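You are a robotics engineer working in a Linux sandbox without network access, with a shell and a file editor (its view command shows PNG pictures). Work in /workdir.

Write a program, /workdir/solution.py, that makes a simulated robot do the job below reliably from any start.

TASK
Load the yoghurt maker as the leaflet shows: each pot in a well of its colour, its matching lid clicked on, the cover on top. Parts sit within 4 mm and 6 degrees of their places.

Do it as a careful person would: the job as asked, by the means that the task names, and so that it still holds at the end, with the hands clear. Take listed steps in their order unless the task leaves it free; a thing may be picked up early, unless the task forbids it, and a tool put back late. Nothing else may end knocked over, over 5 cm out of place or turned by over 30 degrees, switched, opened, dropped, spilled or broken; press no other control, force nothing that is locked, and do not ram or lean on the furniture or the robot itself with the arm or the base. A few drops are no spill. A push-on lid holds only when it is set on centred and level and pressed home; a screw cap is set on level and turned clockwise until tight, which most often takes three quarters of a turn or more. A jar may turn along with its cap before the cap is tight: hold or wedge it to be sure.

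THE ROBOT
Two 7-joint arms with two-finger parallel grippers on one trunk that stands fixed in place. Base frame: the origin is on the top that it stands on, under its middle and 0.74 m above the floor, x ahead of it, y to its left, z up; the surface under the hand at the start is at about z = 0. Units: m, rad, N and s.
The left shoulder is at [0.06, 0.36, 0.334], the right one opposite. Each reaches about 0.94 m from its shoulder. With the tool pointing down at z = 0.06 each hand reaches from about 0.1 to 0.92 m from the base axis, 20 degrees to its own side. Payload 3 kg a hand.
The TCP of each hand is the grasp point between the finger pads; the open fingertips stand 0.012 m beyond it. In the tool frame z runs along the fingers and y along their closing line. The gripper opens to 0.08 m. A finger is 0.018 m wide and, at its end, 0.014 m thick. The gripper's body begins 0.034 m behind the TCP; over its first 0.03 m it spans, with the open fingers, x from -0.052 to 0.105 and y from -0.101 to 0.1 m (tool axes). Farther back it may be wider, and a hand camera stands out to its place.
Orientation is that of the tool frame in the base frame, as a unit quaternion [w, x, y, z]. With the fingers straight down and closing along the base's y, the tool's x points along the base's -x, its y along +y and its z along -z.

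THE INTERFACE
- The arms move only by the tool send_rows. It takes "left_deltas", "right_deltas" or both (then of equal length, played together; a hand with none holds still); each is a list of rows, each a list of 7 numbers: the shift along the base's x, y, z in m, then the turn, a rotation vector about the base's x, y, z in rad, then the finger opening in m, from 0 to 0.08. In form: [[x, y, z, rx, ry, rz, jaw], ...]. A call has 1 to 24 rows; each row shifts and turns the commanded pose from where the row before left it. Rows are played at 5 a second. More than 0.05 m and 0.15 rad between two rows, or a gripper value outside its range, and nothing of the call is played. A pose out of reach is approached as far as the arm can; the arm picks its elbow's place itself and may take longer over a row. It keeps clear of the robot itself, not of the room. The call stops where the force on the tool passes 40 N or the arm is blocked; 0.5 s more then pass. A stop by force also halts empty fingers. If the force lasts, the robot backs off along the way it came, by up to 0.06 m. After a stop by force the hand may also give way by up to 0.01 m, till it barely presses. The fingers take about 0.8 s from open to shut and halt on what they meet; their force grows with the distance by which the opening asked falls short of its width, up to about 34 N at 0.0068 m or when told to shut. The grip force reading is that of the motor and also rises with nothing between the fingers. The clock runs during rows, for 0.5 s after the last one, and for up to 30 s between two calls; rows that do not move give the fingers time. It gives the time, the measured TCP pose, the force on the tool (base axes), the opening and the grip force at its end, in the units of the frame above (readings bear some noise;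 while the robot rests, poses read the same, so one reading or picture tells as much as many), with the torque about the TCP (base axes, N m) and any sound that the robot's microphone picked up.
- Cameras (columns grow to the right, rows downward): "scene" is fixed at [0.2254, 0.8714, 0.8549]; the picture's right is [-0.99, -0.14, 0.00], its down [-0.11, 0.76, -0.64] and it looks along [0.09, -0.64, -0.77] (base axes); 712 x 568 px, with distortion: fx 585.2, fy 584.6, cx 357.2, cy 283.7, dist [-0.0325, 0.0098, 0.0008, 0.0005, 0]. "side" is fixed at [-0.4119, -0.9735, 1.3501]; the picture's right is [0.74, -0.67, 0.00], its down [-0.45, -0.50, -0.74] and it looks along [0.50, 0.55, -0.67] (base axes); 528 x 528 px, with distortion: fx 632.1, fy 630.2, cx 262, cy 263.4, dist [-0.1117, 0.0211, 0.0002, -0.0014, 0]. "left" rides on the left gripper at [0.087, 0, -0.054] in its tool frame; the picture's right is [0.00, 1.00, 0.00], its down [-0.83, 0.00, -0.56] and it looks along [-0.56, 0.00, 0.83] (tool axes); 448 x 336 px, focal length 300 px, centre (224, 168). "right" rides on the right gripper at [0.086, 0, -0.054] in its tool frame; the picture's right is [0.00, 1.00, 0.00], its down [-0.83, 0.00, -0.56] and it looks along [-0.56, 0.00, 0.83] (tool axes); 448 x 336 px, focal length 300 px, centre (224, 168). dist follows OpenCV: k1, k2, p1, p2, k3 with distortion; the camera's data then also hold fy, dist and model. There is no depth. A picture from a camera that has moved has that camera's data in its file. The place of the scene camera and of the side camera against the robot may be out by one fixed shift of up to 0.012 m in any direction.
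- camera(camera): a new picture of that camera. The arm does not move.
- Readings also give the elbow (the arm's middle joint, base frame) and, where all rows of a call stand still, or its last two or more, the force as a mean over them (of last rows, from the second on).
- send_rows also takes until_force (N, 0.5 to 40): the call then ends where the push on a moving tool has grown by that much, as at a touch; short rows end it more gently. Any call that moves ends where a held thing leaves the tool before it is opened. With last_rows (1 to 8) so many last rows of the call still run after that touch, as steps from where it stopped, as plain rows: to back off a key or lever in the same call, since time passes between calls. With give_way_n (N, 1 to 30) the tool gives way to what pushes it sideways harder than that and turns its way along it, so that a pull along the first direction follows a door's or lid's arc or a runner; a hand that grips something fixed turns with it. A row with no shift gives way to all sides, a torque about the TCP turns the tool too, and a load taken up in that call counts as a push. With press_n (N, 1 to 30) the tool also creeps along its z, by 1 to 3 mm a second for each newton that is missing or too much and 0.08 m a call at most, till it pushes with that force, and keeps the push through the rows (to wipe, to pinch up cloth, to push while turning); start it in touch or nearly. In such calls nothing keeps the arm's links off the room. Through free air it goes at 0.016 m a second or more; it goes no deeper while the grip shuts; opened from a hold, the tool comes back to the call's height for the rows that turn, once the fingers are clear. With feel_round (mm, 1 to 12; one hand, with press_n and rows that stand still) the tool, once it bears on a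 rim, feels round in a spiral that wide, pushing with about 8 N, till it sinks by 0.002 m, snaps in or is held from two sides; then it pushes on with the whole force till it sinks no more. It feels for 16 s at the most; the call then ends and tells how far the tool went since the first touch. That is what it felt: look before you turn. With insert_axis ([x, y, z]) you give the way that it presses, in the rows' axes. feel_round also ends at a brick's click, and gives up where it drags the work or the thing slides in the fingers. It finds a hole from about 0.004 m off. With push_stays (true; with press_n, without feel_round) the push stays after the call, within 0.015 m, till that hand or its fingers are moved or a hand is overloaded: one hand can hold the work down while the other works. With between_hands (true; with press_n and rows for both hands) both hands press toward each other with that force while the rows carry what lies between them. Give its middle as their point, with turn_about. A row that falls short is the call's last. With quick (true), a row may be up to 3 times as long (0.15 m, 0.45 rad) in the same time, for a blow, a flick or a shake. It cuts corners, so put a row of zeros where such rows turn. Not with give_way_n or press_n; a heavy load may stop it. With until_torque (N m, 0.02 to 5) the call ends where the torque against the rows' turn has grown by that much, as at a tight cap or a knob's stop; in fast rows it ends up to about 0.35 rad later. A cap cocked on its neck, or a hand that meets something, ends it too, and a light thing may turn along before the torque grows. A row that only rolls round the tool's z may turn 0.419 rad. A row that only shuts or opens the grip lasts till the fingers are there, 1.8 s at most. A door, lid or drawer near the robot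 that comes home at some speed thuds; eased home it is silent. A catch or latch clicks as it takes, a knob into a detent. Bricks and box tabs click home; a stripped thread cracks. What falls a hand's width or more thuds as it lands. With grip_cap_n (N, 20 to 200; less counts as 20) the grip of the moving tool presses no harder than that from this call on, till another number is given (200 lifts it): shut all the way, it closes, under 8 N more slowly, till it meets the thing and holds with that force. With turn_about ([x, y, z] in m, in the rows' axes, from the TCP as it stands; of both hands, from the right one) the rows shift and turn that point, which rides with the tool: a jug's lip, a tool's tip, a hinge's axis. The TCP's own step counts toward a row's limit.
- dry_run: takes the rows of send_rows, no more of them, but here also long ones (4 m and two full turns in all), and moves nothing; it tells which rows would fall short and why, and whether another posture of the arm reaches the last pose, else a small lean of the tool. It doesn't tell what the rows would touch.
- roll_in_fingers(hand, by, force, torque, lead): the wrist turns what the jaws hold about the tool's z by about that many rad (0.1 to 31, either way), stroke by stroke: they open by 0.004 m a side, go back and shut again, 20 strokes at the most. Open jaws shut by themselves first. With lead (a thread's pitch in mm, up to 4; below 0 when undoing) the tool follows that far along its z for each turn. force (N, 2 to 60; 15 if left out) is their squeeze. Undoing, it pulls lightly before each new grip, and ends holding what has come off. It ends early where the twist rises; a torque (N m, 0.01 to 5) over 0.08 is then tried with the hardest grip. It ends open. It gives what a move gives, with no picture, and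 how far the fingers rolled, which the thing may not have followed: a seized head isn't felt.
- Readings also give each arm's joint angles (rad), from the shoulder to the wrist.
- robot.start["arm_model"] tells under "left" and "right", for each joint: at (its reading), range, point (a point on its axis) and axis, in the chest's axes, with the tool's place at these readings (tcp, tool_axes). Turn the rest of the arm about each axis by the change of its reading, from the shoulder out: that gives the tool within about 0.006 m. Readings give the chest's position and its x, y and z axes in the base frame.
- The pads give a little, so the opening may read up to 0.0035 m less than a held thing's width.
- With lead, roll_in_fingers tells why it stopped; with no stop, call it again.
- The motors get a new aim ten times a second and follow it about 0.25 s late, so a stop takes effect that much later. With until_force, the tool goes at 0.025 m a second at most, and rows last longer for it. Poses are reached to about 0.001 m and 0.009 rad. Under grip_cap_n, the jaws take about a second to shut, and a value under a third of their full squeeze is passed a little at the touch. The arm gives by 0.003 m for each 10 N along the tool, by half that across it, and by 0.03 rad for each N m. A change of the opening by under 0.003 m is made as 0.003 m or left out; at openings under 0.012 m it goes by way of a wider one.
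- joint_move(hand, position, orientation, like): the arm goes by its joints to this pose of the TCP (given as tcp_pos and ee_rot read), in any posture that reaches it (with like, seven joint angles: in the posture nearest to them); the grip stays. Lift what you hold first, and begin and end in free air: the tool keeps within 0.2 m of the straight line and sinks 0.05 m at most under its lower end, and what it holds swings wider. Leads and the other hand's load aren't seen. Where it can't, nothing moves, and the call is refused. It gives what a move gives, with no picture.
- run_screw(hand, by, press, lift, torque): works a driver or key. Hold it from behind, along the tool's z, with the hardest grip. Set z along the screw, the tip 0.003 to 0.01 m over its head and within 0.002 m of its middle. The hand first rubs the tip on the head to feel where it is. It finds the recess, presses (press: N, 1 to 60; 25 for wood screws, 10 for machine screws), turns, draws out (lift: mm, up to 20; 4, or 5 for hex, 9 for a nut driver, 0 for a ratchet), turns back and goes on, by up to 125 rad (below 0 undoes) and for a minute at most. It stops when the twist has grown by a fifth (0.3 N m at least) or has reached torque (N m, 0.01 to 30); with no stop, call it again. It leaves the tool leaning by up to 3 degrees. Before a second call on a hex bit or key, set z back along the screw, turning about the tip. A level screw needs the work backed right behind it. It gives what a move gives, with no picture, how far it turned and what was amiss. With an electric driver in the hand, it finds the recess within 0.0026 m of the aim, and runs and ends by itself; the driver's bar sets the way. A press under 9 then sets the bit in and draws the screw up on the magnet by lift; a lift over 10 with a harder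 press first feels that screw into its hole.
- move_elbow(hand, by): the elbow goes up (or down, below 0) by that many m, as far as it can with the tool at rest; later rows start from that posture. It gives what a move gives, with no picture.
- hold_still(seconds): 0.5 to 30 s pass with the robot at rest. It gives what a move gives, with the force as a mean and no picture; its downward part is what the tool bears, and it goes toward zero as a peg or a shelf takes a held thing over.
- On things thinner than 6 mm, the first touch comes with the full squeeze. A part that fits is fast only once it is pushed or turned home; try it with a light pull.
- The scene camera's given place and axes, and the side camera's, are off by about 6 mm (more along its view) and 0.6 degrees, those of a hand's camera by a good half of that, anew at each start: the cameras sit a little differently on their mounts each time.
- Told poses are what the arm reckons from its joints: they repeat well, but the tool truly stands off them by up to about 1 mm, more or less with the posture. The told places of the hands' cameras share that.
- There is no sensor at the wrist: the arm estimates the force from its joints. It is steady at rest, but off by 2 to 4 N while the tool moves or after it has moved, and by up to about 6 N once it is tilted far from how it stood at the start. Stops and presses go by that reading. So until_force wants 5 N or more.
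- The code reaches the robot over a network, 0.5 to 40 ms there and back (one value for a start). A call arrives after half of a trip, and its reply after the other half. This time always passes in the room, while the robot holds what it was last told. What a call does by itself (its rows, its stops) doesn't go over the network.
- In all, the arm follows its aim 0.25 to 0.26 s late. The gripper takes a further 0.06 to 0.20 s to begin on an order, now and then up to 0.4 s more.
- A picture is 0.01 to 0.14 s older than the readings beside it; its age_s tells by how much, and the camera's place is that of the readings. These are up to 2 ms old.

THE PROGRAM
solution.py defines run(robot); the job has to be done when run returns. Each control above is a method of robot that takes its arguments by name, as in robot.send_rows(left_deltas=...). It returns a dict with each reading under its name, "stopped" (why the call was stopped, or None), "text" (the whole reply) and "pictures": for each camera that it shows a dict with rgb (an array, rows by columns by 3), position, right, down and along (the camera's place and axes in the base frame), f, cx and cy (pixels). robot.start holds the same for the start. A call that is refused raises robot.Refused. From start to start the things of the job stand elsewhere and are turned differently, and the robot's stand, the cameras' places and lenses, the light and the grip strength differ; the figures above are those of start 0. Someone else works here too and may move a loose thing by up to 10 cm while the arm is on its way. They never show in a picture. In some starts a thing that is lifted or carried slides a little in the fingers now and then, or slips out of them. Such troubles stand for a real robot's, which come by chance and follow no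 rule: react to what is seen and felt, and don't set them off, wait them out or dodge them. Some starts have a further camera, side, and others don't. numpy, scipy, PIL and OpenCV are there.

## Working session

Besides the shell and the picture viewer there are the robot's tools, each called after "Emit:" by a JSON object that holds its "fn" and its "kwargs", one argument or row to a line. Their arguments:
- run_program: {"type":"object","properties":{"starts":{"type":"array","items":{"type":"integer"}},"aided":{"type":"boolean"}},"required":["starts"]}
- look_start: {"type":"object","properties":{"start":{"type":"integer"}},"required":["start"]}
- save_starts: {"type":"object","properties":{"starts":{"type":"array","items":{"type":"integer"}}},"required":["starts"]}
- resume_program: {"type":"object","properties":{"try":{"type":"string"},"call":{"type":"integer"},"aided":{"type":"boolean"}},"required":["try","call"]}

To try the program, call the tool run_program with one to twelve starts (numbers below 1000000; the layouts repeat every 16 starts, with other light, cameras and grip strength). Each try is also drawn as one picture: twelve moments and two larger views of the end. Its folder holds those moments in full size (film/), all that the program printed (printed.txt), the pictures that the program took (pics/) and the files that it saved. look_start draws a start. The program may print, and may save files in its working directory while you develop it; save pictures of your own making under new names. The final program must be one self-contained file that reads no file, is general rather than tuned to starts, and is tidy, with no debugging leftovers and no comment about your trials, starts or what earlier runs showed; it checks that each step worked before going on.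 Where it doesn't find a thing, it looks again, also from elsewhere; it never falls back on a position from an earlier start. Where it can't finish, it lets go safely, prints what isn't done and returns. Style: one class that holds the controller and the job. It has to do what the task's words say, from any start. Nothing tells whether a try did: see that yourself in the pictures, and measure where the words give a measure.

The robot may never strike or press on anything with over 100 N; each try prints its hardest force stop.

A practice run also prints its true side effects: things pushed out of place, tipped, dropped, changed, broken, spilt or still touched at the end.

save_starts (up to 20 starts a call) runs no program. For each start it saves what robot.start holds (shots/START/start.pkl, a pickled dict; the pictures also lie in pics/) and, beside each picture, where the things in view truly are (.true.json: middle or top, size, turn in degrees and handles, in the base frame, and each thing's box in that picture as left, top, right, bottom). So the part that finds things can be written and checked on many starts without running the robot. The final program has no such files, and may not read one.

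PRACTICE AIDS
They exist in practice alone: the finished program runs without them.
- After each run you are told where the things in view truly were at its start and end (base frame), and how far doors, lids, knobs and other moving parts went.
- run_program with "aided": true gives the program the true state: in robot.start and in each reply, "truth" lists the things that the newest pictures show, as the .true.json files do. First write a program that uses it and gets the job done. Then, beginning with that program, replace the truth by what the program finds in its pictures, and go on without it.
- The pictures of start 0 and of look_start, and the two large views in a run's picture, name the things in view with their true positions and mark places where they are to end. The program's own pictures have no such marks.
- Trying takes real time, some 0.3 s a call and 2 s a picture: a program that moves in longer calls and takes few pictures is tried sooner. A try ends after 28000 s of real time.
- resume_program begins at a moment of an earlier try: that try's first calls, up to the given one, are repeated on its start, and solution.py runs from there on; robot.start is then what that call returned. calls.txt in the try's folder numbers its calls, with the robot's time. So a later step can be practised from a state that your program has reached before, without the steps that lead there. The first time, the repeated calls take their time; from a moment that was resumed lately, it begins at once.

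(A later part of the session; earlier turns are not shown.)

View /tmp/scene1.png

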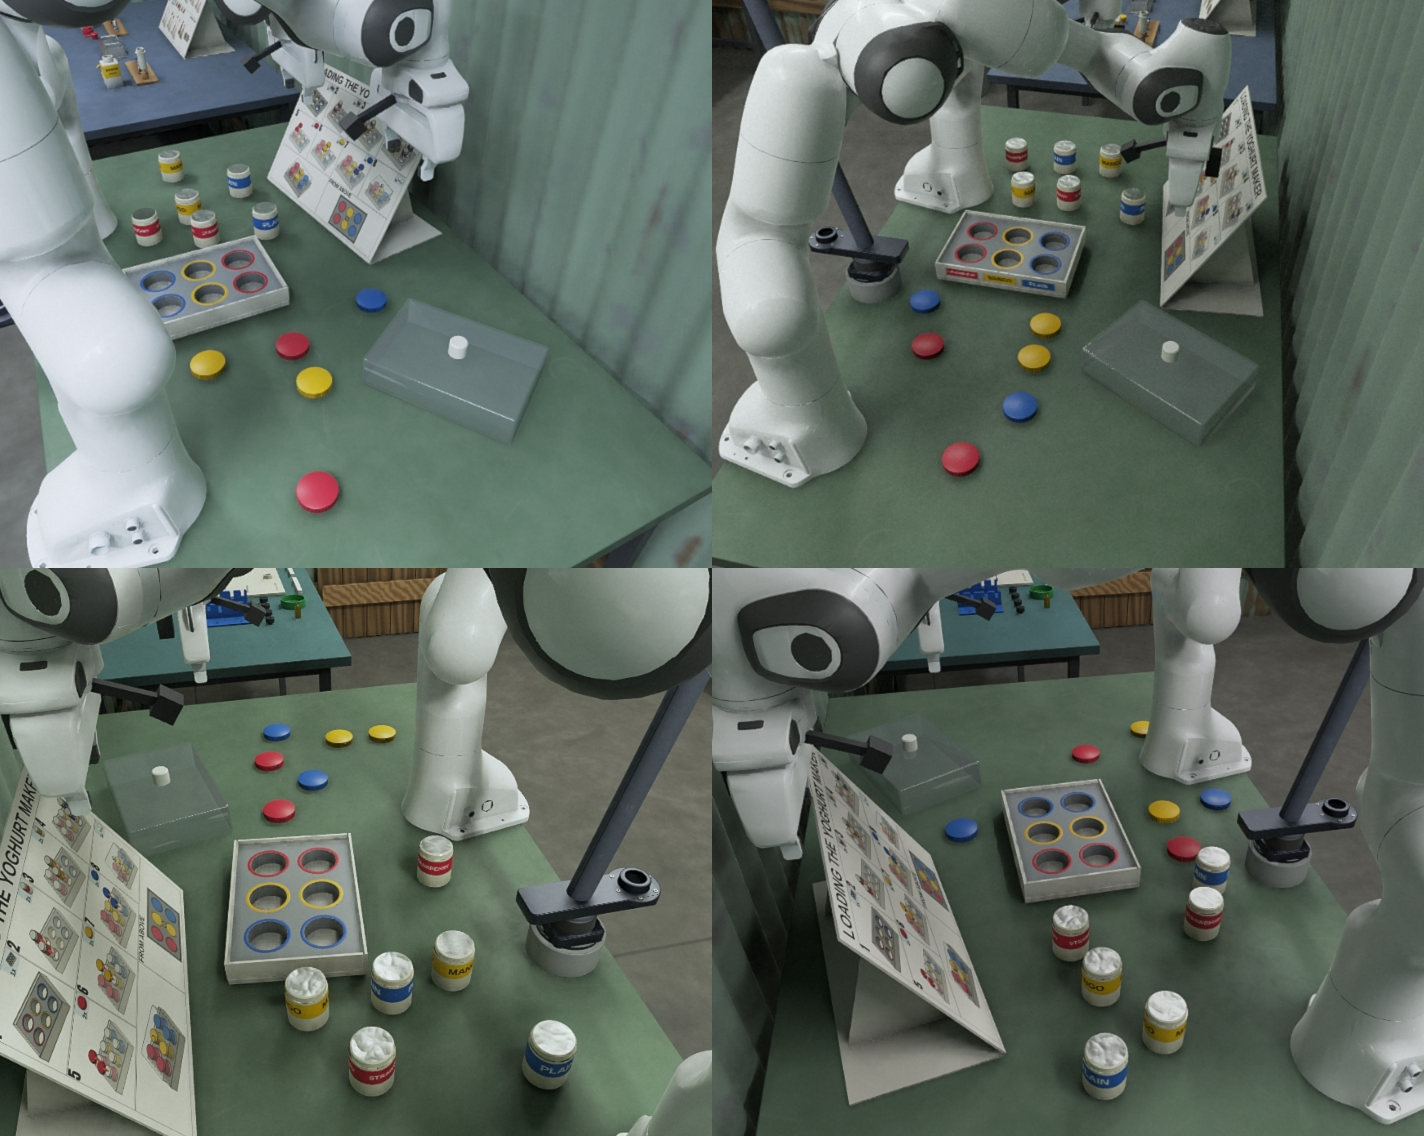

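View /tmp/scene2.png

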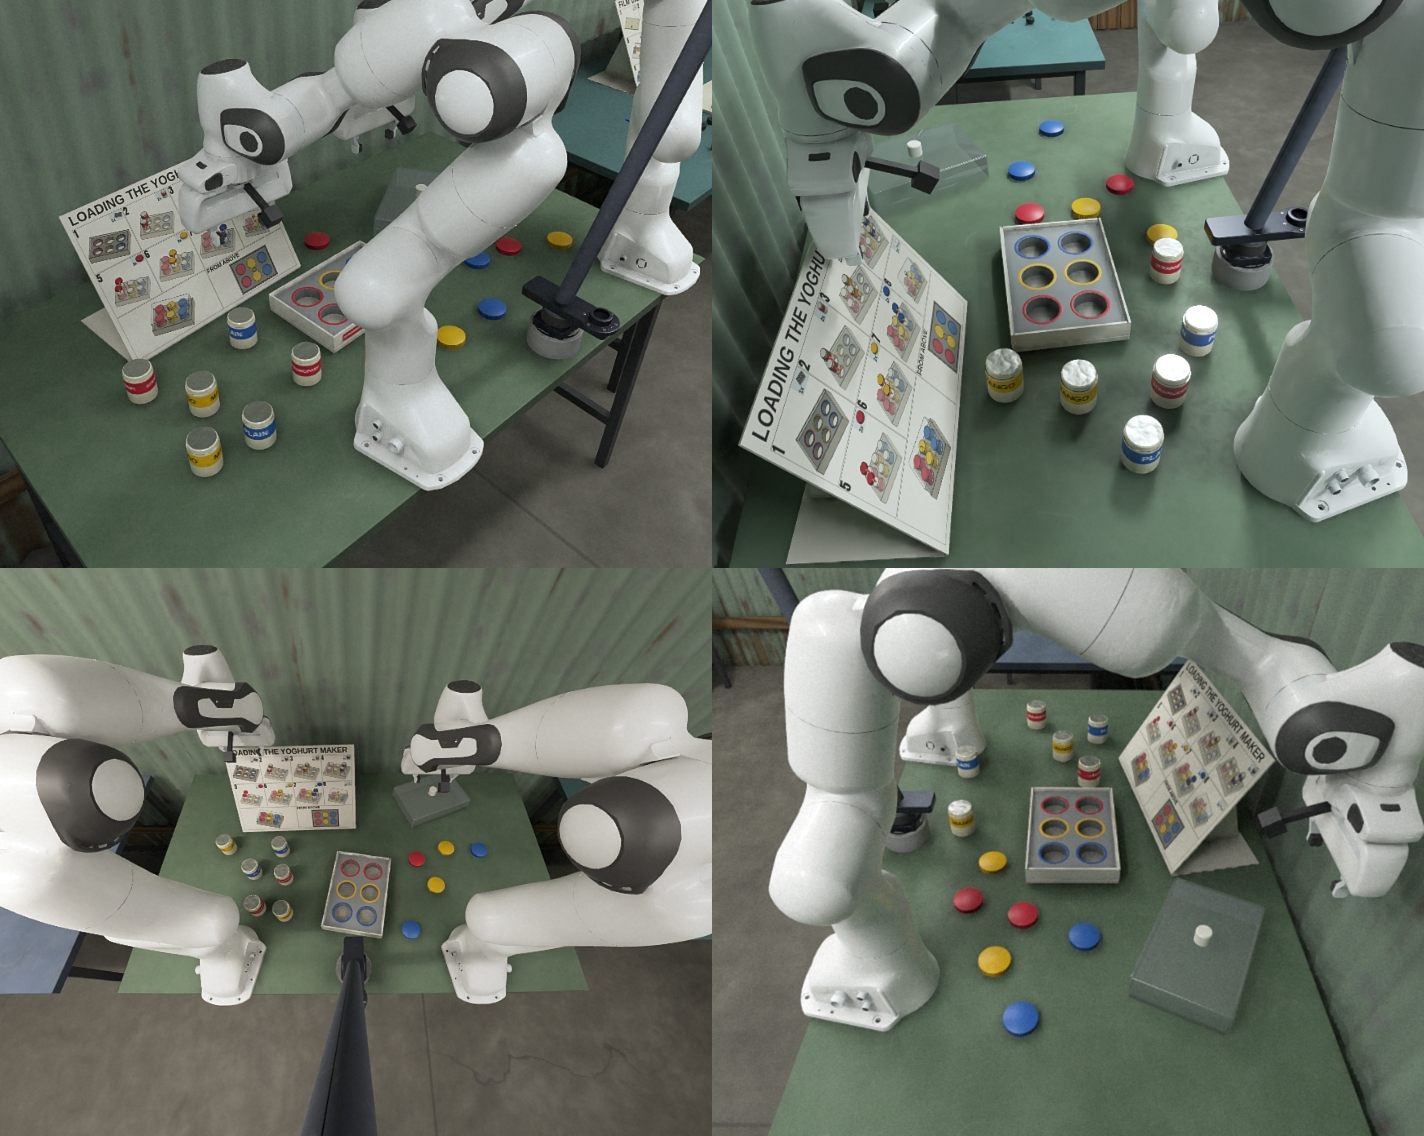

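View /tmp/scene3.png

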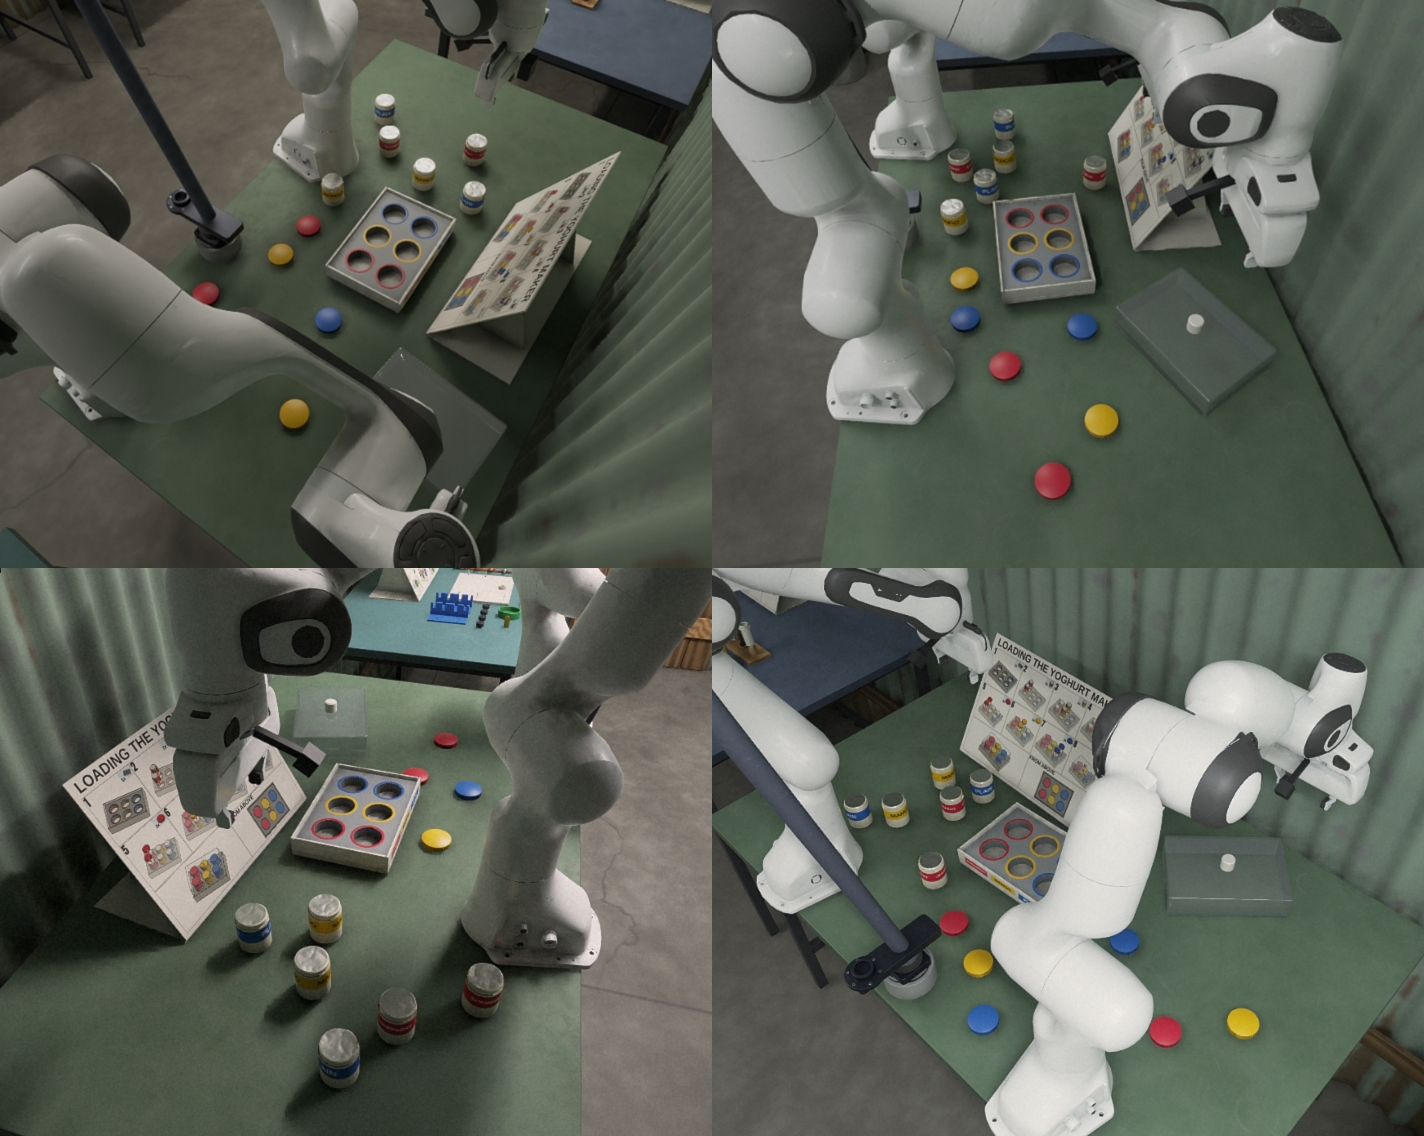

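```bash
mkdir -p /workdir/dev && cd /workdir && cat > dev/base.py <<'EOF'
import numpy as np, pickle, time
from scipy.spatial.transform import Rotation as Rot
DOWN=np.diag([-1.,1,-1])
def Rz(a): return Rot.from_euler('z',a).as_matrix()
def Ry(a): return Rot.from_euler('y',a).as_matrix()
def ori(yaw=0,pitch=0): return Rz(np.radians(yaw))@Ry(np.radians(pitch))@DOWN
class B:
    def __init__(s,robot):
        s.r=robot; s.st=robot.start; s.jaw={h:(0.08 if s.st[h+'_gripper_width']>0.078 or s.st[h+'_finger_force']<10 else 0.0) for h in('left','right')}; s.shots=[]
    def pose(s,h):
        q=s.st[h+'_ee_rot']; return np.array(s.st[h+'_tcp_pos']),Rot.from_quat([*q[1:],q[0]]).as_matrix()
    def rows(s,h,p,R=None,step=0.045,turn=0.14):
        p0,R0=s.pose(h)
        if R is None: R=R0
        d=np.array(p)-p0; w=Rot.from_matrix(R@R0.T).as_rotvec()
        n=max(1,int(np.ceil(max(np.linalg.norm(d)/step,np.linalg.norm(w)/turn))))
        return [[*(d/n),*(w/n),s.jaw[h]]]*n
    def send(s,h,rows,v=False,**k):
        for i in range(0,len(rows),24):
            s.st=s.r.send_rows(**{h+'_deltas':[[float(x) for x in r] for r in rows[i:i+24]]},**k)
            if v: print(s.st['text'])
            if s.st['stopped']: print('STOP',s.st['stopped']); break
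        return s.st
    def brief(s,h,tag=''):
        t=s.st
        print(tag,'t',t['time'],h,t[h+'_tcp_pos'],t[h+'_ee_rot'],'F',t[h+'_wrist_force'],'M',t[h+'_moment'],'w',t[h+'_gripper_width'],t[h+'_finger_force'],'q',t[h+'_joint angles'],{k:v for k,v in t.items() if not k.startswith(('left','right','chest')) and k not in('time','text','pictures','truth','arm_model')},list(t.get('pictures',{})))
    def move(s,h,p,R=None,step=0.045,v=False,**k):
        s.send(h,s.rows(h,p,R,step),v,**k); s.brief(h,'move %s'%np.round(p,4))
    def grip(s,h,w,**k):
        s.jaw[h]=w; s.send(h,[[0,0,0,0,0,0,w]],**k); s.brief(h,'grip')
    def shot(s,c,name):
        t=s.r.camera(camera=c); p=t['pictures'][c]
        s.shots.append(dict(name=name,cam=c,pic=p,st={k:v for k,v in s.st.items() if k!='pictures'},truth=t.get('truth')))
        return t
    def save(s): pickle.dump(s.shots,open('shots.pkl','wb'))
EOF
cat > dev/e1.py <<'EOF'
def run(robot):
    b=B(robot)
    b.move('left',[0.45,0.35,0.35],ori(0),v=True)
    t=b.shot('left','l0'); print(t['text']); print(t.keys())
    b.move('left',[0.40,0.257,0.24],ori(0,-20)); b.shot('left','leaf')
    b.move('left',[0.48,0.36,0.19],ori(0,-20)); b.shot('left','leafL')
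    b.move('left',[0.48,0.15,0.19],ori(0,-20)); b.shot('left','leafR')
    b.move('left',[0.32,0.10,0.22],ori(0,20)); b.shot('left','maker')
    b.move('left',[0.32,0.10,0.10],ori(0,0)); b.shot('left','maker2')
    b.move('left',[0.25,0.10,0.10],ori(0,0)); b.shot('left','maker3')
    b.move('left',[0.35,0.38,0.16],ori(0,0)); b.shot('left','pot1')
    b.move('left',[0.37,0.381,0.09],ori(0,0)); b.shot('left','pot2')
    b.move('left',[0.37,0.381,0.3],ori(0,0))
    b.move('right',[0.50,-0.235,0.25],ori(0,0)); b.shot('right','cover1')
    b.move('right',[0.552,-0.235,0.25],ori(0,25)); b.shot('right','cover2')
    b.move('right',[0.50,-0.235,0.12],ori(0,0)); b.shot('right','cover3')
    b.move('right',[0.34,-0.132,0.1],ori(0,0)); b.shot('right','lid1')
    b.move('right',[0.35,-0.132,0.04],ori(0,0)); b.shot('right','lid2')
    b.move('right',[0.35,-0.132,0.3],ori(0,0))
    print(robot.dry_run(right_deltas=[[-0.319,-0.07,0,0,0,0,0.08],[0,0,-0.28,0,0,0,0.08]]))
    b.save()
EOF
cat dev/base.py dev/e1.py > solution.py
```

```text
(no output)
```

Emit:
{"fn": "run_program", "kwargs": {
  "starts": [0],
  "aided": true
}}

```text
start 0: the program ran to its end; ended at 23 s after 31 calls; force stops 0; side effects: none; picture: runs/002_start0/film.png
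truly, at the start (base frame, m): yoghurt maker middle [0.32, 0.1, 0.022], turned -90.0 degrees; strawberry pot middle [0.186, 0.382, 0.033], turned -33.0 degrees; strawberry pot middle [0.255, 0.392, 0.033], turned 149.0 degrees; mango pot middle [0.394, 0.381, 0.033], turned 166.0 degrees; mango pot middle [0.245, 0.554, 0.033], turned -65.0 degrees; plain pot middle [0.104, 0.184, 0.033], turned 71.0 degrees; plain pot middle [0.395, 0.47, 0.033], turned -18.0 degrees; clear cover middle [0.552, -0.235, 0.04], turned 170.0 degrees; red lid middle [0.294, -0.283, 0.006], turned 82.0 degrees; red lid middle [0.266, -0.091, 0.006], turned 169.0 degrees; yellow lid middle [0.147, -0.106, 0.006], turned -22.0 degrees; yellow lid middle [0.167, 0.08, 0.006], turned -49.0 degrees; blue lid middle [0.171, -0.233, 0.006], turned -63.0 degrees; blue lid middle [0.361, -0.132, 0.006], turned -97.0 degrees; leaflet middle [0.586, 0.257, 0.133], turned -93.0 degrees
truly, at the end (base frame, m): yoghurt maker middle [0.32, 0.1, 0.022], turned -90.0 degrees; strawberry pot middle [0.186, 0.382, 0.033], turned -33.0 degrees; strawberry pot middle [0.255, 0.392, 0.033], turned 149.0 degrees; mango pot middle [0.394, 0.381, 0.033], turned 166.0 degrees; mango pot middle [0.245, 0.554, 0.033], turned -65.0 degrees; plain pot middle [0.104, 0.184, 0.033], turned 71.0 degrees; plain pot middle [0.395, 0.47, 0.033], turned -18.0 degrees; clear cover middle [0.552, -0.235, 0.04], turned 170.0 degrees; red lid middle [0.294, -0.283, 0.006], turned 82.0 degrees; red lid middle [0.266, -0.091, 0.006], turned 169.0 degrees; yellow lid middle [0.147, -0.106, 0.006], turned -22.0 degrees; yellow lid middle [0.167, 0.08, 0.006], turned -49.0 degrees; blue lid middle [0.171, -0.233, 0.006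], turned -63.0 degrees; blue lid middle [0.361, -0.132, 0.006], turned -97.0 degrees; leaflet middle [0.586, 0.257, 0.133], turned -93.0 degrees
 None} []
{'stopped': None, 'text': "right hand would fall short: row 1, 2 (row 1: the arm would meet the robot's body; short by 0.073 m and 0.0 rad; no clear posture reaches the last pose from here)", 'right hand would fall short': "row 1, 2 (row 1: the arm would meet the robot's body; short by 0.073 m and 0.0 rad; no clear posture reaches the last pose from here)", 'truth': [{'name': 'yoghurt maker', 'centre': [0.32, 0.1, 0.022], 'size': [0.26, 0.184, 0.044], 'yaw': -90.0, 'tilt': 0, 'foot_top_z': [0.0, 0.044]}, {'name': 'strawberry pot', 'centre': [0.186, 0.382, 0.033], 'size': [0.052, 0.052, 0.066], 'yaw': -33.0, 'tilt': 0, 'foot_top_z': [0.0, 0.066]}, {'name': 'strawberry pot', 'centre': [0.255, 0.392, 0.033], 'size': [0.052, 0.052, 0.066], 'yaw': 149.0, 'tilt': 0, 'foot_top_z': [0.0, 0.066]}, {'name': 'mango pot', 'centre': [0.394, 0.381, 0.033], 'size': [0.052, 0.052, 0.066], 'yaw': 166.0, 'tilt': 0, 'foot_top_z': [0.0, 0.066]}, {'name': 'mango pot', 'centre': [0.245, 0.554, 0.033], 'size': [0.052, 0.052, 0.066], 'yaw': -65.0, 'tilt': 0, 'foot_top_z': [0.0, 0.066]}, {'name': 'plain pot', 'centre': [0.104, 0.184, 0.033], 'size': [0.052, 0.052, 0.066], 'yaw': 71.0, 'tilt': 0, 'foot_top_z': [0.0, 0.066]}, {'name': 'plain pot', 'centre': [0.395, 0.47, 0.033], 'size': [0.052, 0.052, 0.066], 'yaw': -18.0, 'tilt': 0, 'foot_top_z': [0.0, 0.066]}, {'name': 'clear cover', 'centre': [0.552, -0.235, 0.04], 'size': [0.246, 0.17, 0.08], 'yaw': 170.0, 'tilt': 0, 'foot_top_z': [0.0, 0.08]}, {'name': 'red lid', 'centre': [0.294, -0.283, 0.006], 'size': [0.056, 0.056, 0.012], 'yaw': 82.0, 'tilt': 0, 'foot_top_z': [0.0, 0.012]}, {'name': 'red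 lid', 'centre': [0.266, -0.091, 0.006], 'size': [0.056, 0.056, 0.012], 'yaw': 169.0, 'tilt': 0, 'foot_top_z': [0.0, 0.012]}, {'name': 'yellow lid', 'centre': [0.147, -0.106, 0.006], 'size': [0.056, 0.056, 0.012], 'yaw': -22.0, 'tilt': 0, 'foot_top_z': [0.0, 0.012]}, {'name': 'yellow lid', 'centre': [0.167, 0.08, 0.006], 'size': [0.056, 0.056, 0.012], 'yaw': -49.0, 'tilt': 0, 'foot_top_z': [0.0, 0.012]}, {'name': 'blue lid', 'centre': [0.171, -0.233, 0.006], 'size': [0.056, 0.056, 0.012], 'yaw': -63.0, 'tilt': 0, 'foot_top_z': [0.0, 0.012]}, {'name': 'blue lid', 'centre': [0.361, -0.132, 0.006], 'size': [0.056, 0.056, 0.012], 'yaw': -97.0, 'tilt': 0, 'foot_top_z': [0.0, 0.012]}, {'name': 'leaflet', 'centre': [0.586, 0.257, 0.133], 'size': [0.42, 0.193, 0.265], 'yaw': -93.0, 'tilt': 0, 'foot_top_z': [0.0, 0.265]}], 'pictures': {}}
```

```bash
cd /workdir; ls -R runs/002_start0 | head -80; cut -c1-420 runs/002_start0/printed.txt | grep -v '^truth' | head -70; cat runs/002_start0/calls.txt | head -8 | cut -c1-200
cat > dev/mont.py <<'EOF'
import sys,pickle,numpy as np,cv2
# usage: mont.py shots.pkl scale cols name...
S=pickle.load(open(sys.argv[1],'rb')); sc=float(sys.argv[2]); cols=int(sys.argv[3]); names=sys.argv[4:]
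ims=[]
for i,s in enumerate(S):
    if names and not any(n==s['name'] or n==str(i) or (n.endswith('*') and s['name'].startswith(n[:-1])) for n in names): continue
    im=s['pic']['rgb'][...,::-1]
    if s['cam'] in('left','right'): im=im[::-1,::-1]
    im=cv2.resize(np.ascontiguousarray(im),(int(448*sc),int(336*sc)),interpolation=cv2.INTER_CUBIC)
    cv2.putText(im,f"{i} {s['name']}",(4,int(336*sc)-6),0,0.5,(255,255,0),1); ims.append(im)
while len(ims)%cols: ims.append(np.zeros_like(ims[0]))
cv2.imwrite('/tmp/m.png',np.vstack([np.hstack(ims[i:i+cols]) for i in range(0,len(ims),cols)]))
EOF
python3 dev/mont.py $(find runs/002_start0 -name shots.pkl) 1.5 2 leaf leafL leafR maker
```

```text
runs/002_start0:
calls.txt
film
film.png
pics
printed.txt
shots.pkl
solution.py

runs/002_start0/film:
00_0s.png
01_0s.png
02_5s.png
03_5s.png
04_12s.png
05_12s.png
06_17s.png
07_17s.png
08_23s.png
09_23s.png
10_23s.png
11_23s.png

runs/002_start0/pics:
000_left.json
000_left.png
000_right.json
000_right.png
000_scene.json
000_scene.png
000_side.json
000_side.png
002_left.json
002_left.png
004_left.json
004_left.png
006_left.json
006_left.png
009_left.json
009_left.png
011_left.json
011_left.png
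013_left.json
013_left.png
015_left.json
015_left.png
018_left.json
018_left.png
020_left.json
020_left.png
023_right.json
023_right.png
026_right.json
026_right.png
028_right.json
028_right.png
030_right.json
030_right.png
032_right.json
032_right.png
time: 1.2
left_tcp_pos: [0.4493, 0.35, 0.3502]
left_ee_rot: [0.002, -0.001, 1.0, 0.001]
left_wrist_force: [0.4, 0.4, -0.2]
left_moment: [0.06, -0.21, -0.04]
left_gripper_width: 0.08
left_finger_force: 0.1
left_joint angles: [-0.101, -0.508, 0.117, 2.527, 0.061, 1.117, -0.024]
left_elbow: [-0.021, 0.3421, 0.65]
right_tcp_pos: [0.6941, -0.3601, 0.2405]
right_ee_rot: [-0.001, 0.0, 1.0, 0.0]
right_wrist_force: [-0.5, 0.2, -0.5]
right_moment: [-0.07, -0.03, 0.01]
right_gripper_width: 0.08
right_finger_force: 0.0
right_joint angles: [0.012, 0.349, -0.014, 1.84, 0.005, 0.955, -0.003]
right_elbow: [0.2461, -0.359, 0.6029]
left joints allow a turn about the tool's z of: [4.538, -2.967]
chest position: [0.0001, -0.0002, 0.3342]
chest axes: [[1.0, 0.0, 0.0], [0.0, 1.0, 0.0], [0.0, 0.0, 1.0]]
move [0.45 0.35 0.35] t 1.2 left [0.4493, 0.35, 0.3502] [0.002, -0.001, 1.0, 0.001] F [0.4, 0.4, -0.2] M [0.06, -0.21, -0.04] w 0.08 0.1 q [-0.101, -0.508, 0.117, 2.527, 0.061, 1.117, -0.024] {'stopped': None} []
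taken
dict_keys(['stopped', 'text', 'taken', 'truth', 'pictures'])
move [0.4   0.257 0.24 ] t 2.5 left [0.4005, 0.2576, 0.2399] [0.17, -0.001, 0.985, 0.001] F [-0.4, 1.9, 1.0] M [-0.09, -0.09, -0.11] w 0.08 0.1 q [0.054, -0.621, 0.354, 3.014, 0.194, 0.405, 0.216] {'stopped': None} []
move [0.48 0.36 0.19] t 3.8 left [0.4805, 0.36, 0.189] [0.173, 0.002, 0.985, -0.001] F [-0.9, 1.7, 1.5] M [-0.22, -0.22, -0.15] w 0.08 0.0 q [-0.091, -0.19, 0.12, 2.866, 0.127, 0.119, -0.096] {'stopped': None} []
move [0.48 0.15 0.19] t 5.4 left [0.4796, 0.1487, 0.1905] [0.175, -0.002, 0.985, 0.0] F [-0.1, 1.9, -0.7] M [-0.2, -0.14, -0.11] w 0.08 0.0 q [-0.375, -0.094, 0.834, 2.676, -0.389, 0.23, 0.838] {'stopped': None} []
move [0.32 0.1  0.22] t 7.2 left [0.3202, 0.1004, 0.2207] [-0.171, 0.002, 0.985, -0.001] F [-0.9, -0.9, -0.4] M [0.18, -0.15, -0.25] w 0.08 0.2 q [0.073, -0.272, 0.618, 2.588, 0.41, 1.098, 0.401] {'stopped': None} []
move [0.32 0.1  0.1 ] t 8.4 left [0.3204, 0.1004, 0.1002] [-0.003, -0.002, 1.0, -0.001] F [-2.2, 0.3, 1.5] M [0.0, -0.2, 0.01] w 0.08 0.1 q [0.0, 0.017, 0.775, 2.824, -0.021, 0.307, 0.798] {'stopped': None} []
move [0.25 0.1  0.1 ] t 9.5 left [0.2499, 0.1004, 0.0994] [0.001, 0.002, 1.0, 0.002] F [0.8, 0.0, 0.3] M [0.13, -0.01, -0.05] w 0.08 0.1 q [0.176, -0.12, 0.86, 2.958, 0.326, 0.278, 0.717] {'stopped': None} []
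move [0.35 0.38 0.16] t 11.8 left [0.3492, 0.3804, 0.16] [0.001, -0.001, 1.0, -0.002] F [-0.6, -1.6, 0.1] M [0.24, -0.09, 0.0] w 0.08 0.0 q [-1.011, -0.927, 1.227, 2.969, 1.121, 0.995, -0.817] {'stopped': None} []
move [0.37  0.381 0.09 ] t 12.7 left [0.3701, 0.3803, 0.0901] [-0.003, 0.0, 1.0, 0.0] F [-0.8, -0.3, 0.7] M [0.16, -0.23, -0.09] w 0.08 0.0 q [-1.354, -0.716, 1.644, 2.869, 1.326, 0.742, -0.937] {'stopped': None} []
move [0.37  0.381 0.3  ] t 14.2 left [0.3699, 0.3805, 0.2996] [0.001, 0.0, 1.0, -0.001] F [-1.0, 0.5, -0.3] M [-0.03, -0.26, -0.03] w 0.08 0.1 q [-1.007, -1.105, 0.85, 2.765, 0.757, 1.37, -0.723] {'stopped': None} []
move [ 0.5   -0.235  0.25 ] t 16.0 right [0.4993, -0.2347, 0.2499] [0.002, 0.001, 1.0, -0.001] F [1.4, 1.1, 0.2] M [-0.01, 0.33, 0.0] w 0.08 0.1 q [0.164, -0.159, 0.113, 2.482, 0.023, 0.815, 0.264] {'stopped': None} []
move [ 0.552 -0.235  0.25 ] t 17.4 right [0.553, -0.2362, 0.25] [-0.219, -0.001, 0.976, 0.003] F [1.3, 0.5, -0.5] M [-0.11, 0.12, 0.0] w 0.08 0.1 q [0.136, 0.225, 0.08, 1.948, 0.08, 1.4, 0.185] {'stopped': None} []
move [ 0.5   -0.235  0.12 ] t 18.8 right [0.4999, -0.234, 0.1207] [0.002, 0.002, 1.0, -0.002] F [0.7, -0.6, -0.3] M [0.23, 0.15, -0.06] w 0.08 0.1 q [0.188, 0.14, 0.087, 2.545, -0.035, 0.456, 0.309] {'stopped': None} []
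move [ 0.34  -0.132  0.1  ] t 20.4 right [0.3386, -0.1329, 0.1] [-0.002, -0.001, 1.0, 0.002] F [0.5, 0.7, 0.0] M [-0.11, 0.15, 0.0] w 0.08 0.2 q [0.405, -0.005, 0.281, 2.85, 0.017, 0.297, 0.667] {'stopped': None} []
move [ 0.35  -0.132  0.04 ] t 21.5 right [0.3506, -0.1321, 0.0399] [0.0, -0.001, 1.0, -0.001] F [0.8, 0.6, -0.4] M [-0.01, 0.11, -0.04] w 0.08 0.2 q [0.478, 0.255, 0.12, 2.777, -0.271, 0.119, 0.862] {'stopped': None} []
move [ 0.35  -0.132  0.3  ] t 23.2 right [0.3501, -0.1321, 0.3005] [0.001, 0.0, 1.0, 0.0] F [1.1, 1.2, -0.8] M [0.0, 0.23, -0.08] w 0.08 0.0 q [0.393, -0.538, 0.267, 2.669, 0.161, 1.0, 0.536] {'stopped': None} []
{'stopped': None, 'text': "right hand would fall short: row 1, 2 (row 1: the arm would meet the robot's body; short by 0.073 m and 0.0 rad; no clear posture reaches the last pose from here)", 'right hand would fall short': "row 1, 2 (row 1: the arm would meet the robot's body; short by 0.073 m and 0.0 rad; no clear posture reaches the last pose from here)", 'truth': [{'name': 'yoghurt maker', 'centre': [0.32, 0.1, 0.
1 1.2 s send_rows
2 1.2 s camera
3 2.5 s send_rows
4 2.5 s camera
5 3.8 s send_rows
6 3.8 s camera
7 5.4 s send_rows
8 5.4 s camera
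```

View /tmp/m.png

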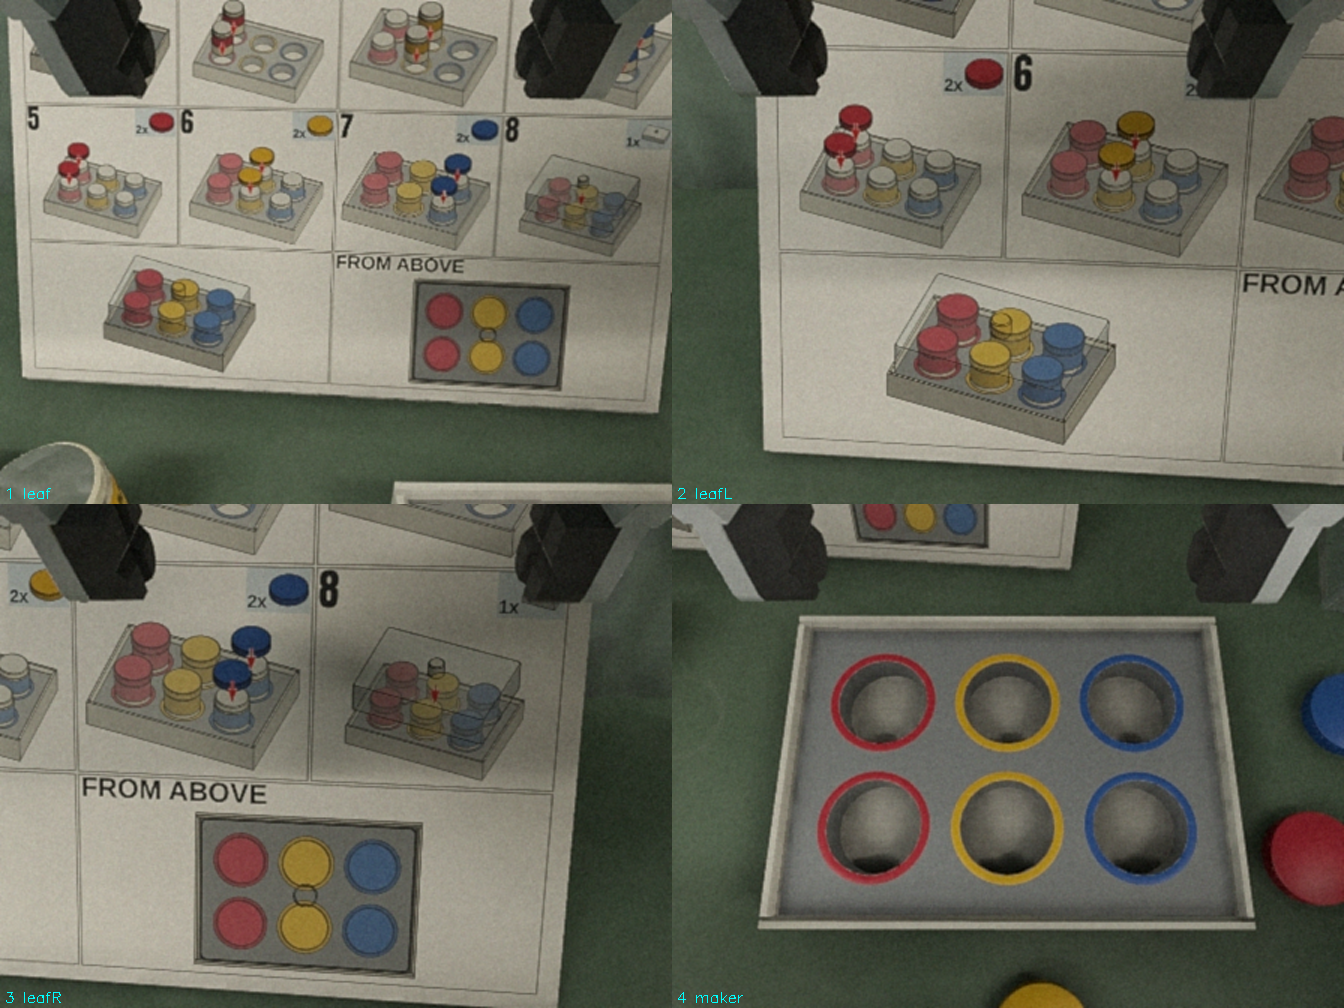

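```bash
cd /workdir; python3 dev/mont.py runs/002_start0/shots.pkl 1.1 3 maker2 maker3 pot1 pot2 cover1 cover2 cover3 lid1 lid2
```

```text
(no output)
```

View /tmp/m.png

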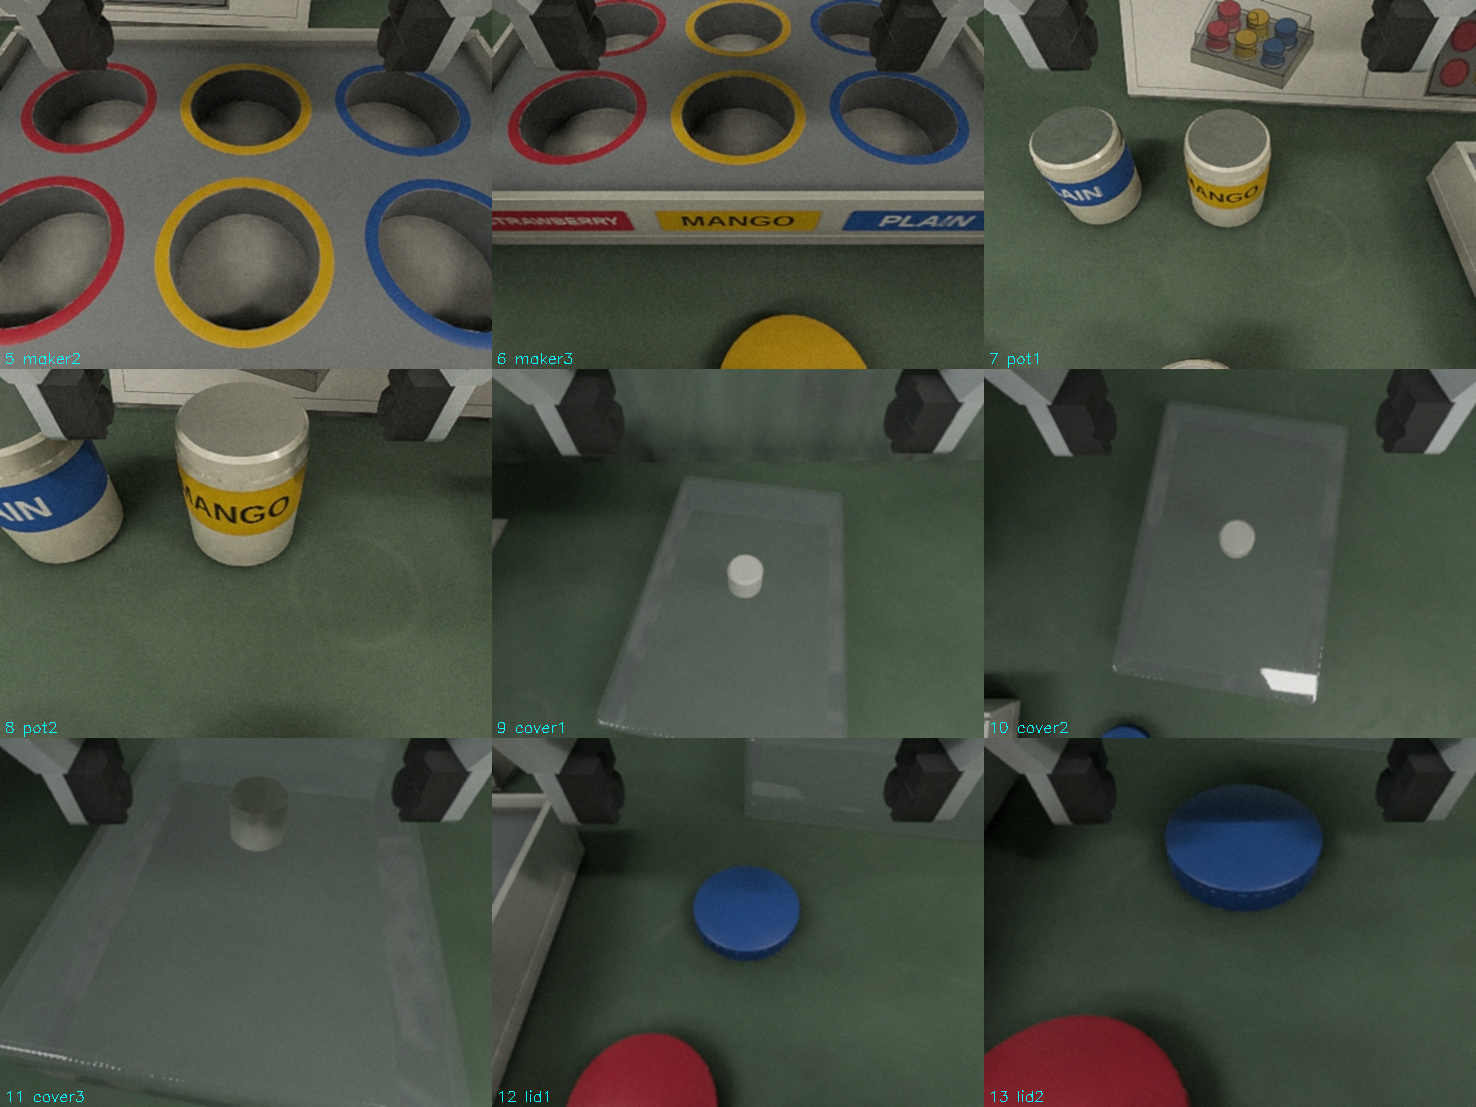

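```bash
cd /workdir; python3 -c "
import pickle,numpy as np
from scipy.spatial.transform import Rotation as Rot
for s in range(16):
    d=pickle.load(open(f'shots/{s}/start.pkl','rb'))
    o=[]
    for h in ('left','right'):
        p=d['pictures'][h]; q=d[h+'_ee_rot']; R=Rot.from_quat([*q[1:],q[0]]).as_matrix()
        o.append((p['f'],p['cx'],p['cy'],p['rgb'].shape[:2],'dist' in p,np.round(R.T@(p['position']-d[h+'_tcp_pos']),4).tolist(),np.round(R.T@p['along'],3).tolist()))
    print(s,*o)
"
cat > dev/fitgeo.py <<'EOF'
import pickle,numpy as np,cv2
from scipy.optimize import least_squares
from scipy.spatial.transform import Rotation as Rot
from scipy.ndimage import map_coordinates
S=pickle.load(open('runs/002_start0/shots.pkl','rb'))
def proj(p,X,he):
    R=np.array([p['right'],p['down'],p['along']]); c=(X-p['position'])@R.T
    c=(c-he[:3])@Rot.from_rotvec(he[3:]).as_matrix()
    return np.stack([p['cx']-.5+p['f']*c[...,0]/c[...,2],p['cy']-.5+p['f']*c[...,1]/c[...,2]],-1)
th=np.linspace(0,2*np.pi,60,endpoint=False)
def pts(v,dr=0):
    x,y,a,px,py,z,ri,ro=v[:8]
    out=[]
    for i in(-1,0,1):
        for j in(-.5,.5):
            cx=x+np.cos(a)*i*px-np.sin(a)*j*py; cy=y+np.sin(a)*i*px+np.cos(a)*j*py
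            for r in(ri,ro): out.append(np.stack([cx+(r+dr)*np.cos(th),cy+(r+dr)*np.sin(th),z+0*th],-1))
    return np.array(out)
v=np.array([.32,.1,-np.pi/2,.074,.074,.032,.028,.033,0,0,0,0,0,0])
for it,rng in enumerate([8,6,4,3,2,2]):
    obs=[]
    for k in ((4,) if it<2 else (4,5,6)):
        p=S[k]['pic']; im=p['rgb'].astype(float); sat=cv2.GaussianBlur(im.max(2)-im.min(2),(0,0),0.6)
        u=proj(p,pts(v),v[8:]); n=proj(p,pts(v,1e-4),v[8:])-u
        t=np.roll(u,1,1)-np.roll(u,-1,1); nn=np.stack([t[...,1],-t[...,0]],-1); nn/=np.linalg.norm(nn,axis=-1,keepdims=True); nn*=np.sign((nn*n).sum(-1))[...,None]
        s=np.arange(-rng*(1 if k==4 else 2),rng*(1 if k==4 else 2)+.01,.25); q=u[...,None,:]+nn[...,None,:]*s[:,None]
        g=np.gradient(map_coordinates(sat,[q[...,1],q[...,0]],order=3),axis=-1)*4
        g[1::2]*=-1
        b=g.argmax(-1); ok=(g.max(-1)>12)&(u[...,0]>5)&(u[...,0]<442)&(u[...,1]>5)&(u[...,1]<330)
        obs.append((p,u+nn*s[b][...,None],nn,ok))
    def res(w):
        r=[(((proj(p,pts(w),w[8:])-e)*nn).sum(-1))[ok] for p,e,nn,ok in obs]
        return np.concatenate(r+[w[8:11]/.003*3,w[11:]/.006*3,(w[:2]-[.32,.1])/.0005*3, [(w[5]-.032)/.01]])
    v=least_squares(res,v,loss='soft_l1',f_scale=.5,x_scale=.001).x
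    print(np.round(v,5),np.median(abs(res(v))),[o[3].sum() for o in obs])
EOF
python3 dev/fitgeo.py
```

```text
0 (299.5, 224.0, 168.0, (336, 448), False, [0.0864, -0.0003, -0.0534], [-0.562, 0.0, 0.828]) (299.5, 224.0, 168.0, (336, 448), False, [0.0852, 0.0003, -0.0533], [-0.562, -0.0, 0.827])
1 (299.5, 224.0, 168.0, (336, 448), False, [0.0868, -0.0, -0.0534], [-0.564, -0.0, 0.826]) (299.5, 224.0, 168.0, (336, 448), False, [0.0866, -0.0012, -0.0532], [-0.563, -0.0, 0.826])
2 (299.5, 224.0, 168.0, (336, 448), False, [0.0864, -0.0005, -0.0533], [-0.562, -0.0, 0.827]) (299.5, 224.0, 168.0, (336, 448), False, [0.0858, 0.0002, -0.0535], [-0.561, -0.001, 0.828])
3 (299.5, 224.0, 168.0, (336, 448), False, [0.0872, 0.0002, -0.0533], [-0.562, 0.001, 0.827]) (299.5, 224.0, 168.0, (336, 448), False, [0.0875, -0.0001, -0.0532], [-0.563, 0.002, 0.826])
4 (299.5, 224.0, 168.0, (336, 448), False, [0.0867, 0.0005, -0.0532], [-0.564, -0.001, 0.826]) (299.5, 224.0, 168.0, (336, 448), False, [0.0872, 0.0008, -0.0535], [-0.564, -0.0, 0.826])
5 (299.5, 224.0, 168.0, (336, 448), False, [0.0868, 0.0001, -0.0533], [-0.562, -0.0, 0.827]) (299.5, 224.0, 168.0, (336, 448), False, [0.0872, 0.0001, -0.0533], [-0.562, 0.0, 0.827])
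6 (299.5, 224.0, 168.0, (336, 448), False, [0.0863, -0.0004, -0.0534], [-0.562, -0.001, 0.827]) (299.5, 224.0, 168.0, (336, 448), False, [0.0857, -0.0001, -0.0535], [-0.562, -0.0, 0.827])
7 (299.5, 224.0, 168.0, (336, 448), False, [0.0864, 0.0002, -0.0532], [-0.563, 0.0, 0.826]) (299.5, 224.0, 168.0, (336, 448), False, [0.0871, 0.001, -0.0537], [-0.563, 0.0, 0.826])
8 (299.5, 224.0, 168.0, (336, 448), False, [0.0863, -0.0002, -0.0535], [-0.562, -0.0, 0.827]) (299.5, 224.0, 168.0, (336, 448), False, [0.0855, 0.0007, -0.0536], [-0.563, -0.0, 0.827])
9 (299.5, 224.0, 168.0, (336, 448), False, [0.0867, 0.0002, -0.0535], [-0.562, 0.001, 0.827]) (299.5, 224.0, 168.0, (336, 448), False, [0.0872, 0.001, -0.0531], [-0.562, 0.001, 0.827])
10 (299.5, 224.0, 168.0, (336, 448), False, [0.0866, -0.0005, -0.0532], [-0.562, 0.001, 0.827]) (299.5, 224.0, 168.0, (336, 448), False, [0.0857, -0.0005, -0.0535], [-0.562, 0.001, 0.827])
11 (299.5, 224.0, 168.0, (336, 448), False, [0.0869, 0.0003, -0.0532], [-0.562, -0.0, 0.827]) (299.5, 224.0, 168.0, (336, 448), False, [0.0873, -0.0005, -0.0536], [-0.561, 0.001, 0.828])
12 (299.5, 224.0, 168.0, (336, 448), False, [0.087, 0.0004, -0.0532], [-0.562, -0.001, 0.827]) (299.5, 224.0, 168.0, (336, 448), False, [0.0875, 0.0003, -0.0537], [-0.562, 0.0, 0.827])
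13 (299.5, 224.0, 168.0, (336, 448), False, [0.0865, -0.0003, -0.0531], [-0.562, -0.001, 0.827]) (299.5, 224.0, 168.0, (336, 448), False, [0.0852, -0.0004, -0.0536], [-0.562, -0.001, 0.827])
14 (299.5, 224.0, 168.0, (336, 448), False, [0.0869, -0.0003, -0.0533], [-0.562, -0.001, 0.827]) (299.5, 224.0, 168.0, (336, 448), False, [0.086, -0.0011, -0.0532], [-0.562, -0.001, 0.827])
15 (299.5, 224.0, 168.0, (336, 448), False, [0.0869, -0.0003, -0.0534], [-0.562, -0.001, 0.827]) (299.5, 224.0, 168.0, (336, 448), False, [0.087, -0.0012, -0.0535], [-0.562, -0.001, 0.827])
[ 3.2001e-01  1.0000e-01 -1.5738e+00  7.4390e-02  7.4400e-02  4.8080e-02
  2.6330e-02  3.0920e-02 -1.1000e-04 -2.1000e-04 -0.0000e+00 -5.0900e-03
  1.7000e-04  7.0000e-05] 0.2222219838082555 [np.int64(720)]
[ 3.20010e-01  1.00000e-01 -1.57381e+00  7.50200e-02  7.49800e-02
  4.58000e-02  2.67900e-02  3.13600e-02 -5.00000e-05 -2.10000e-04
 -0.00000e+00 -3.07000e-03 -1.00000e-05  2.00000e-05] 0.050840942557706034 [np.int64(720)]
[ 3.21200e-01  1.00010e-01 -1.56831e+00  7.58700e-02  7.56100e-02
  3.74700e-02  2.69400e-02  3.16400e-02 -6.00000e-04 -4.40000e-04
  5.57000e-03 -6.90000e-04  2.10000e-03 -5.23000e-03] 0.18662808755003607 [np.int64(720), np.int64(598), np.int64(518)]
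[ 3.20670e-01  1.00000e-01 -1.56848e+00  7.57400e-02  7.56400e-02
  3.63100e-02  2.70400e-02  3.17500e-02 -6.10000e-04 -1.80000e-03
  6.57000e-03 -2.72000e-03  2.20000e-03 -5.08000e-03] 0.13697637077124963 [np.int64(720), np.int64(605), np.int64(547)]
[ 3.2063e-01  1.0000e-01 -1.5685e+00  7.5720e-02  7.5630e-02  3.6200e-02
  2.7040e-02  3.1750e-02 -6.1000e-04 -1.9000e-03  6.6800e-03 -2.8600e-03
  2.1600e-03 -5.0500e-03] 0.21120376432782853 [np.int64(720), np.int64(605), np.int64(547)]
[ 3.2061e-01  1.0000e-01 -1.5685e+00  7.5730e-02  7.5640e-02  3.6240e-02
  2.7050e-02  3.1750e-02 -6.0000e-04 -1.8900e-03  6.6100e-03 -2.7500e-03
  2.1400e-03 -5.0500e-03] 0.23655305256002998 [np.int64(720), np.int64(605), np.int64(547)]
```

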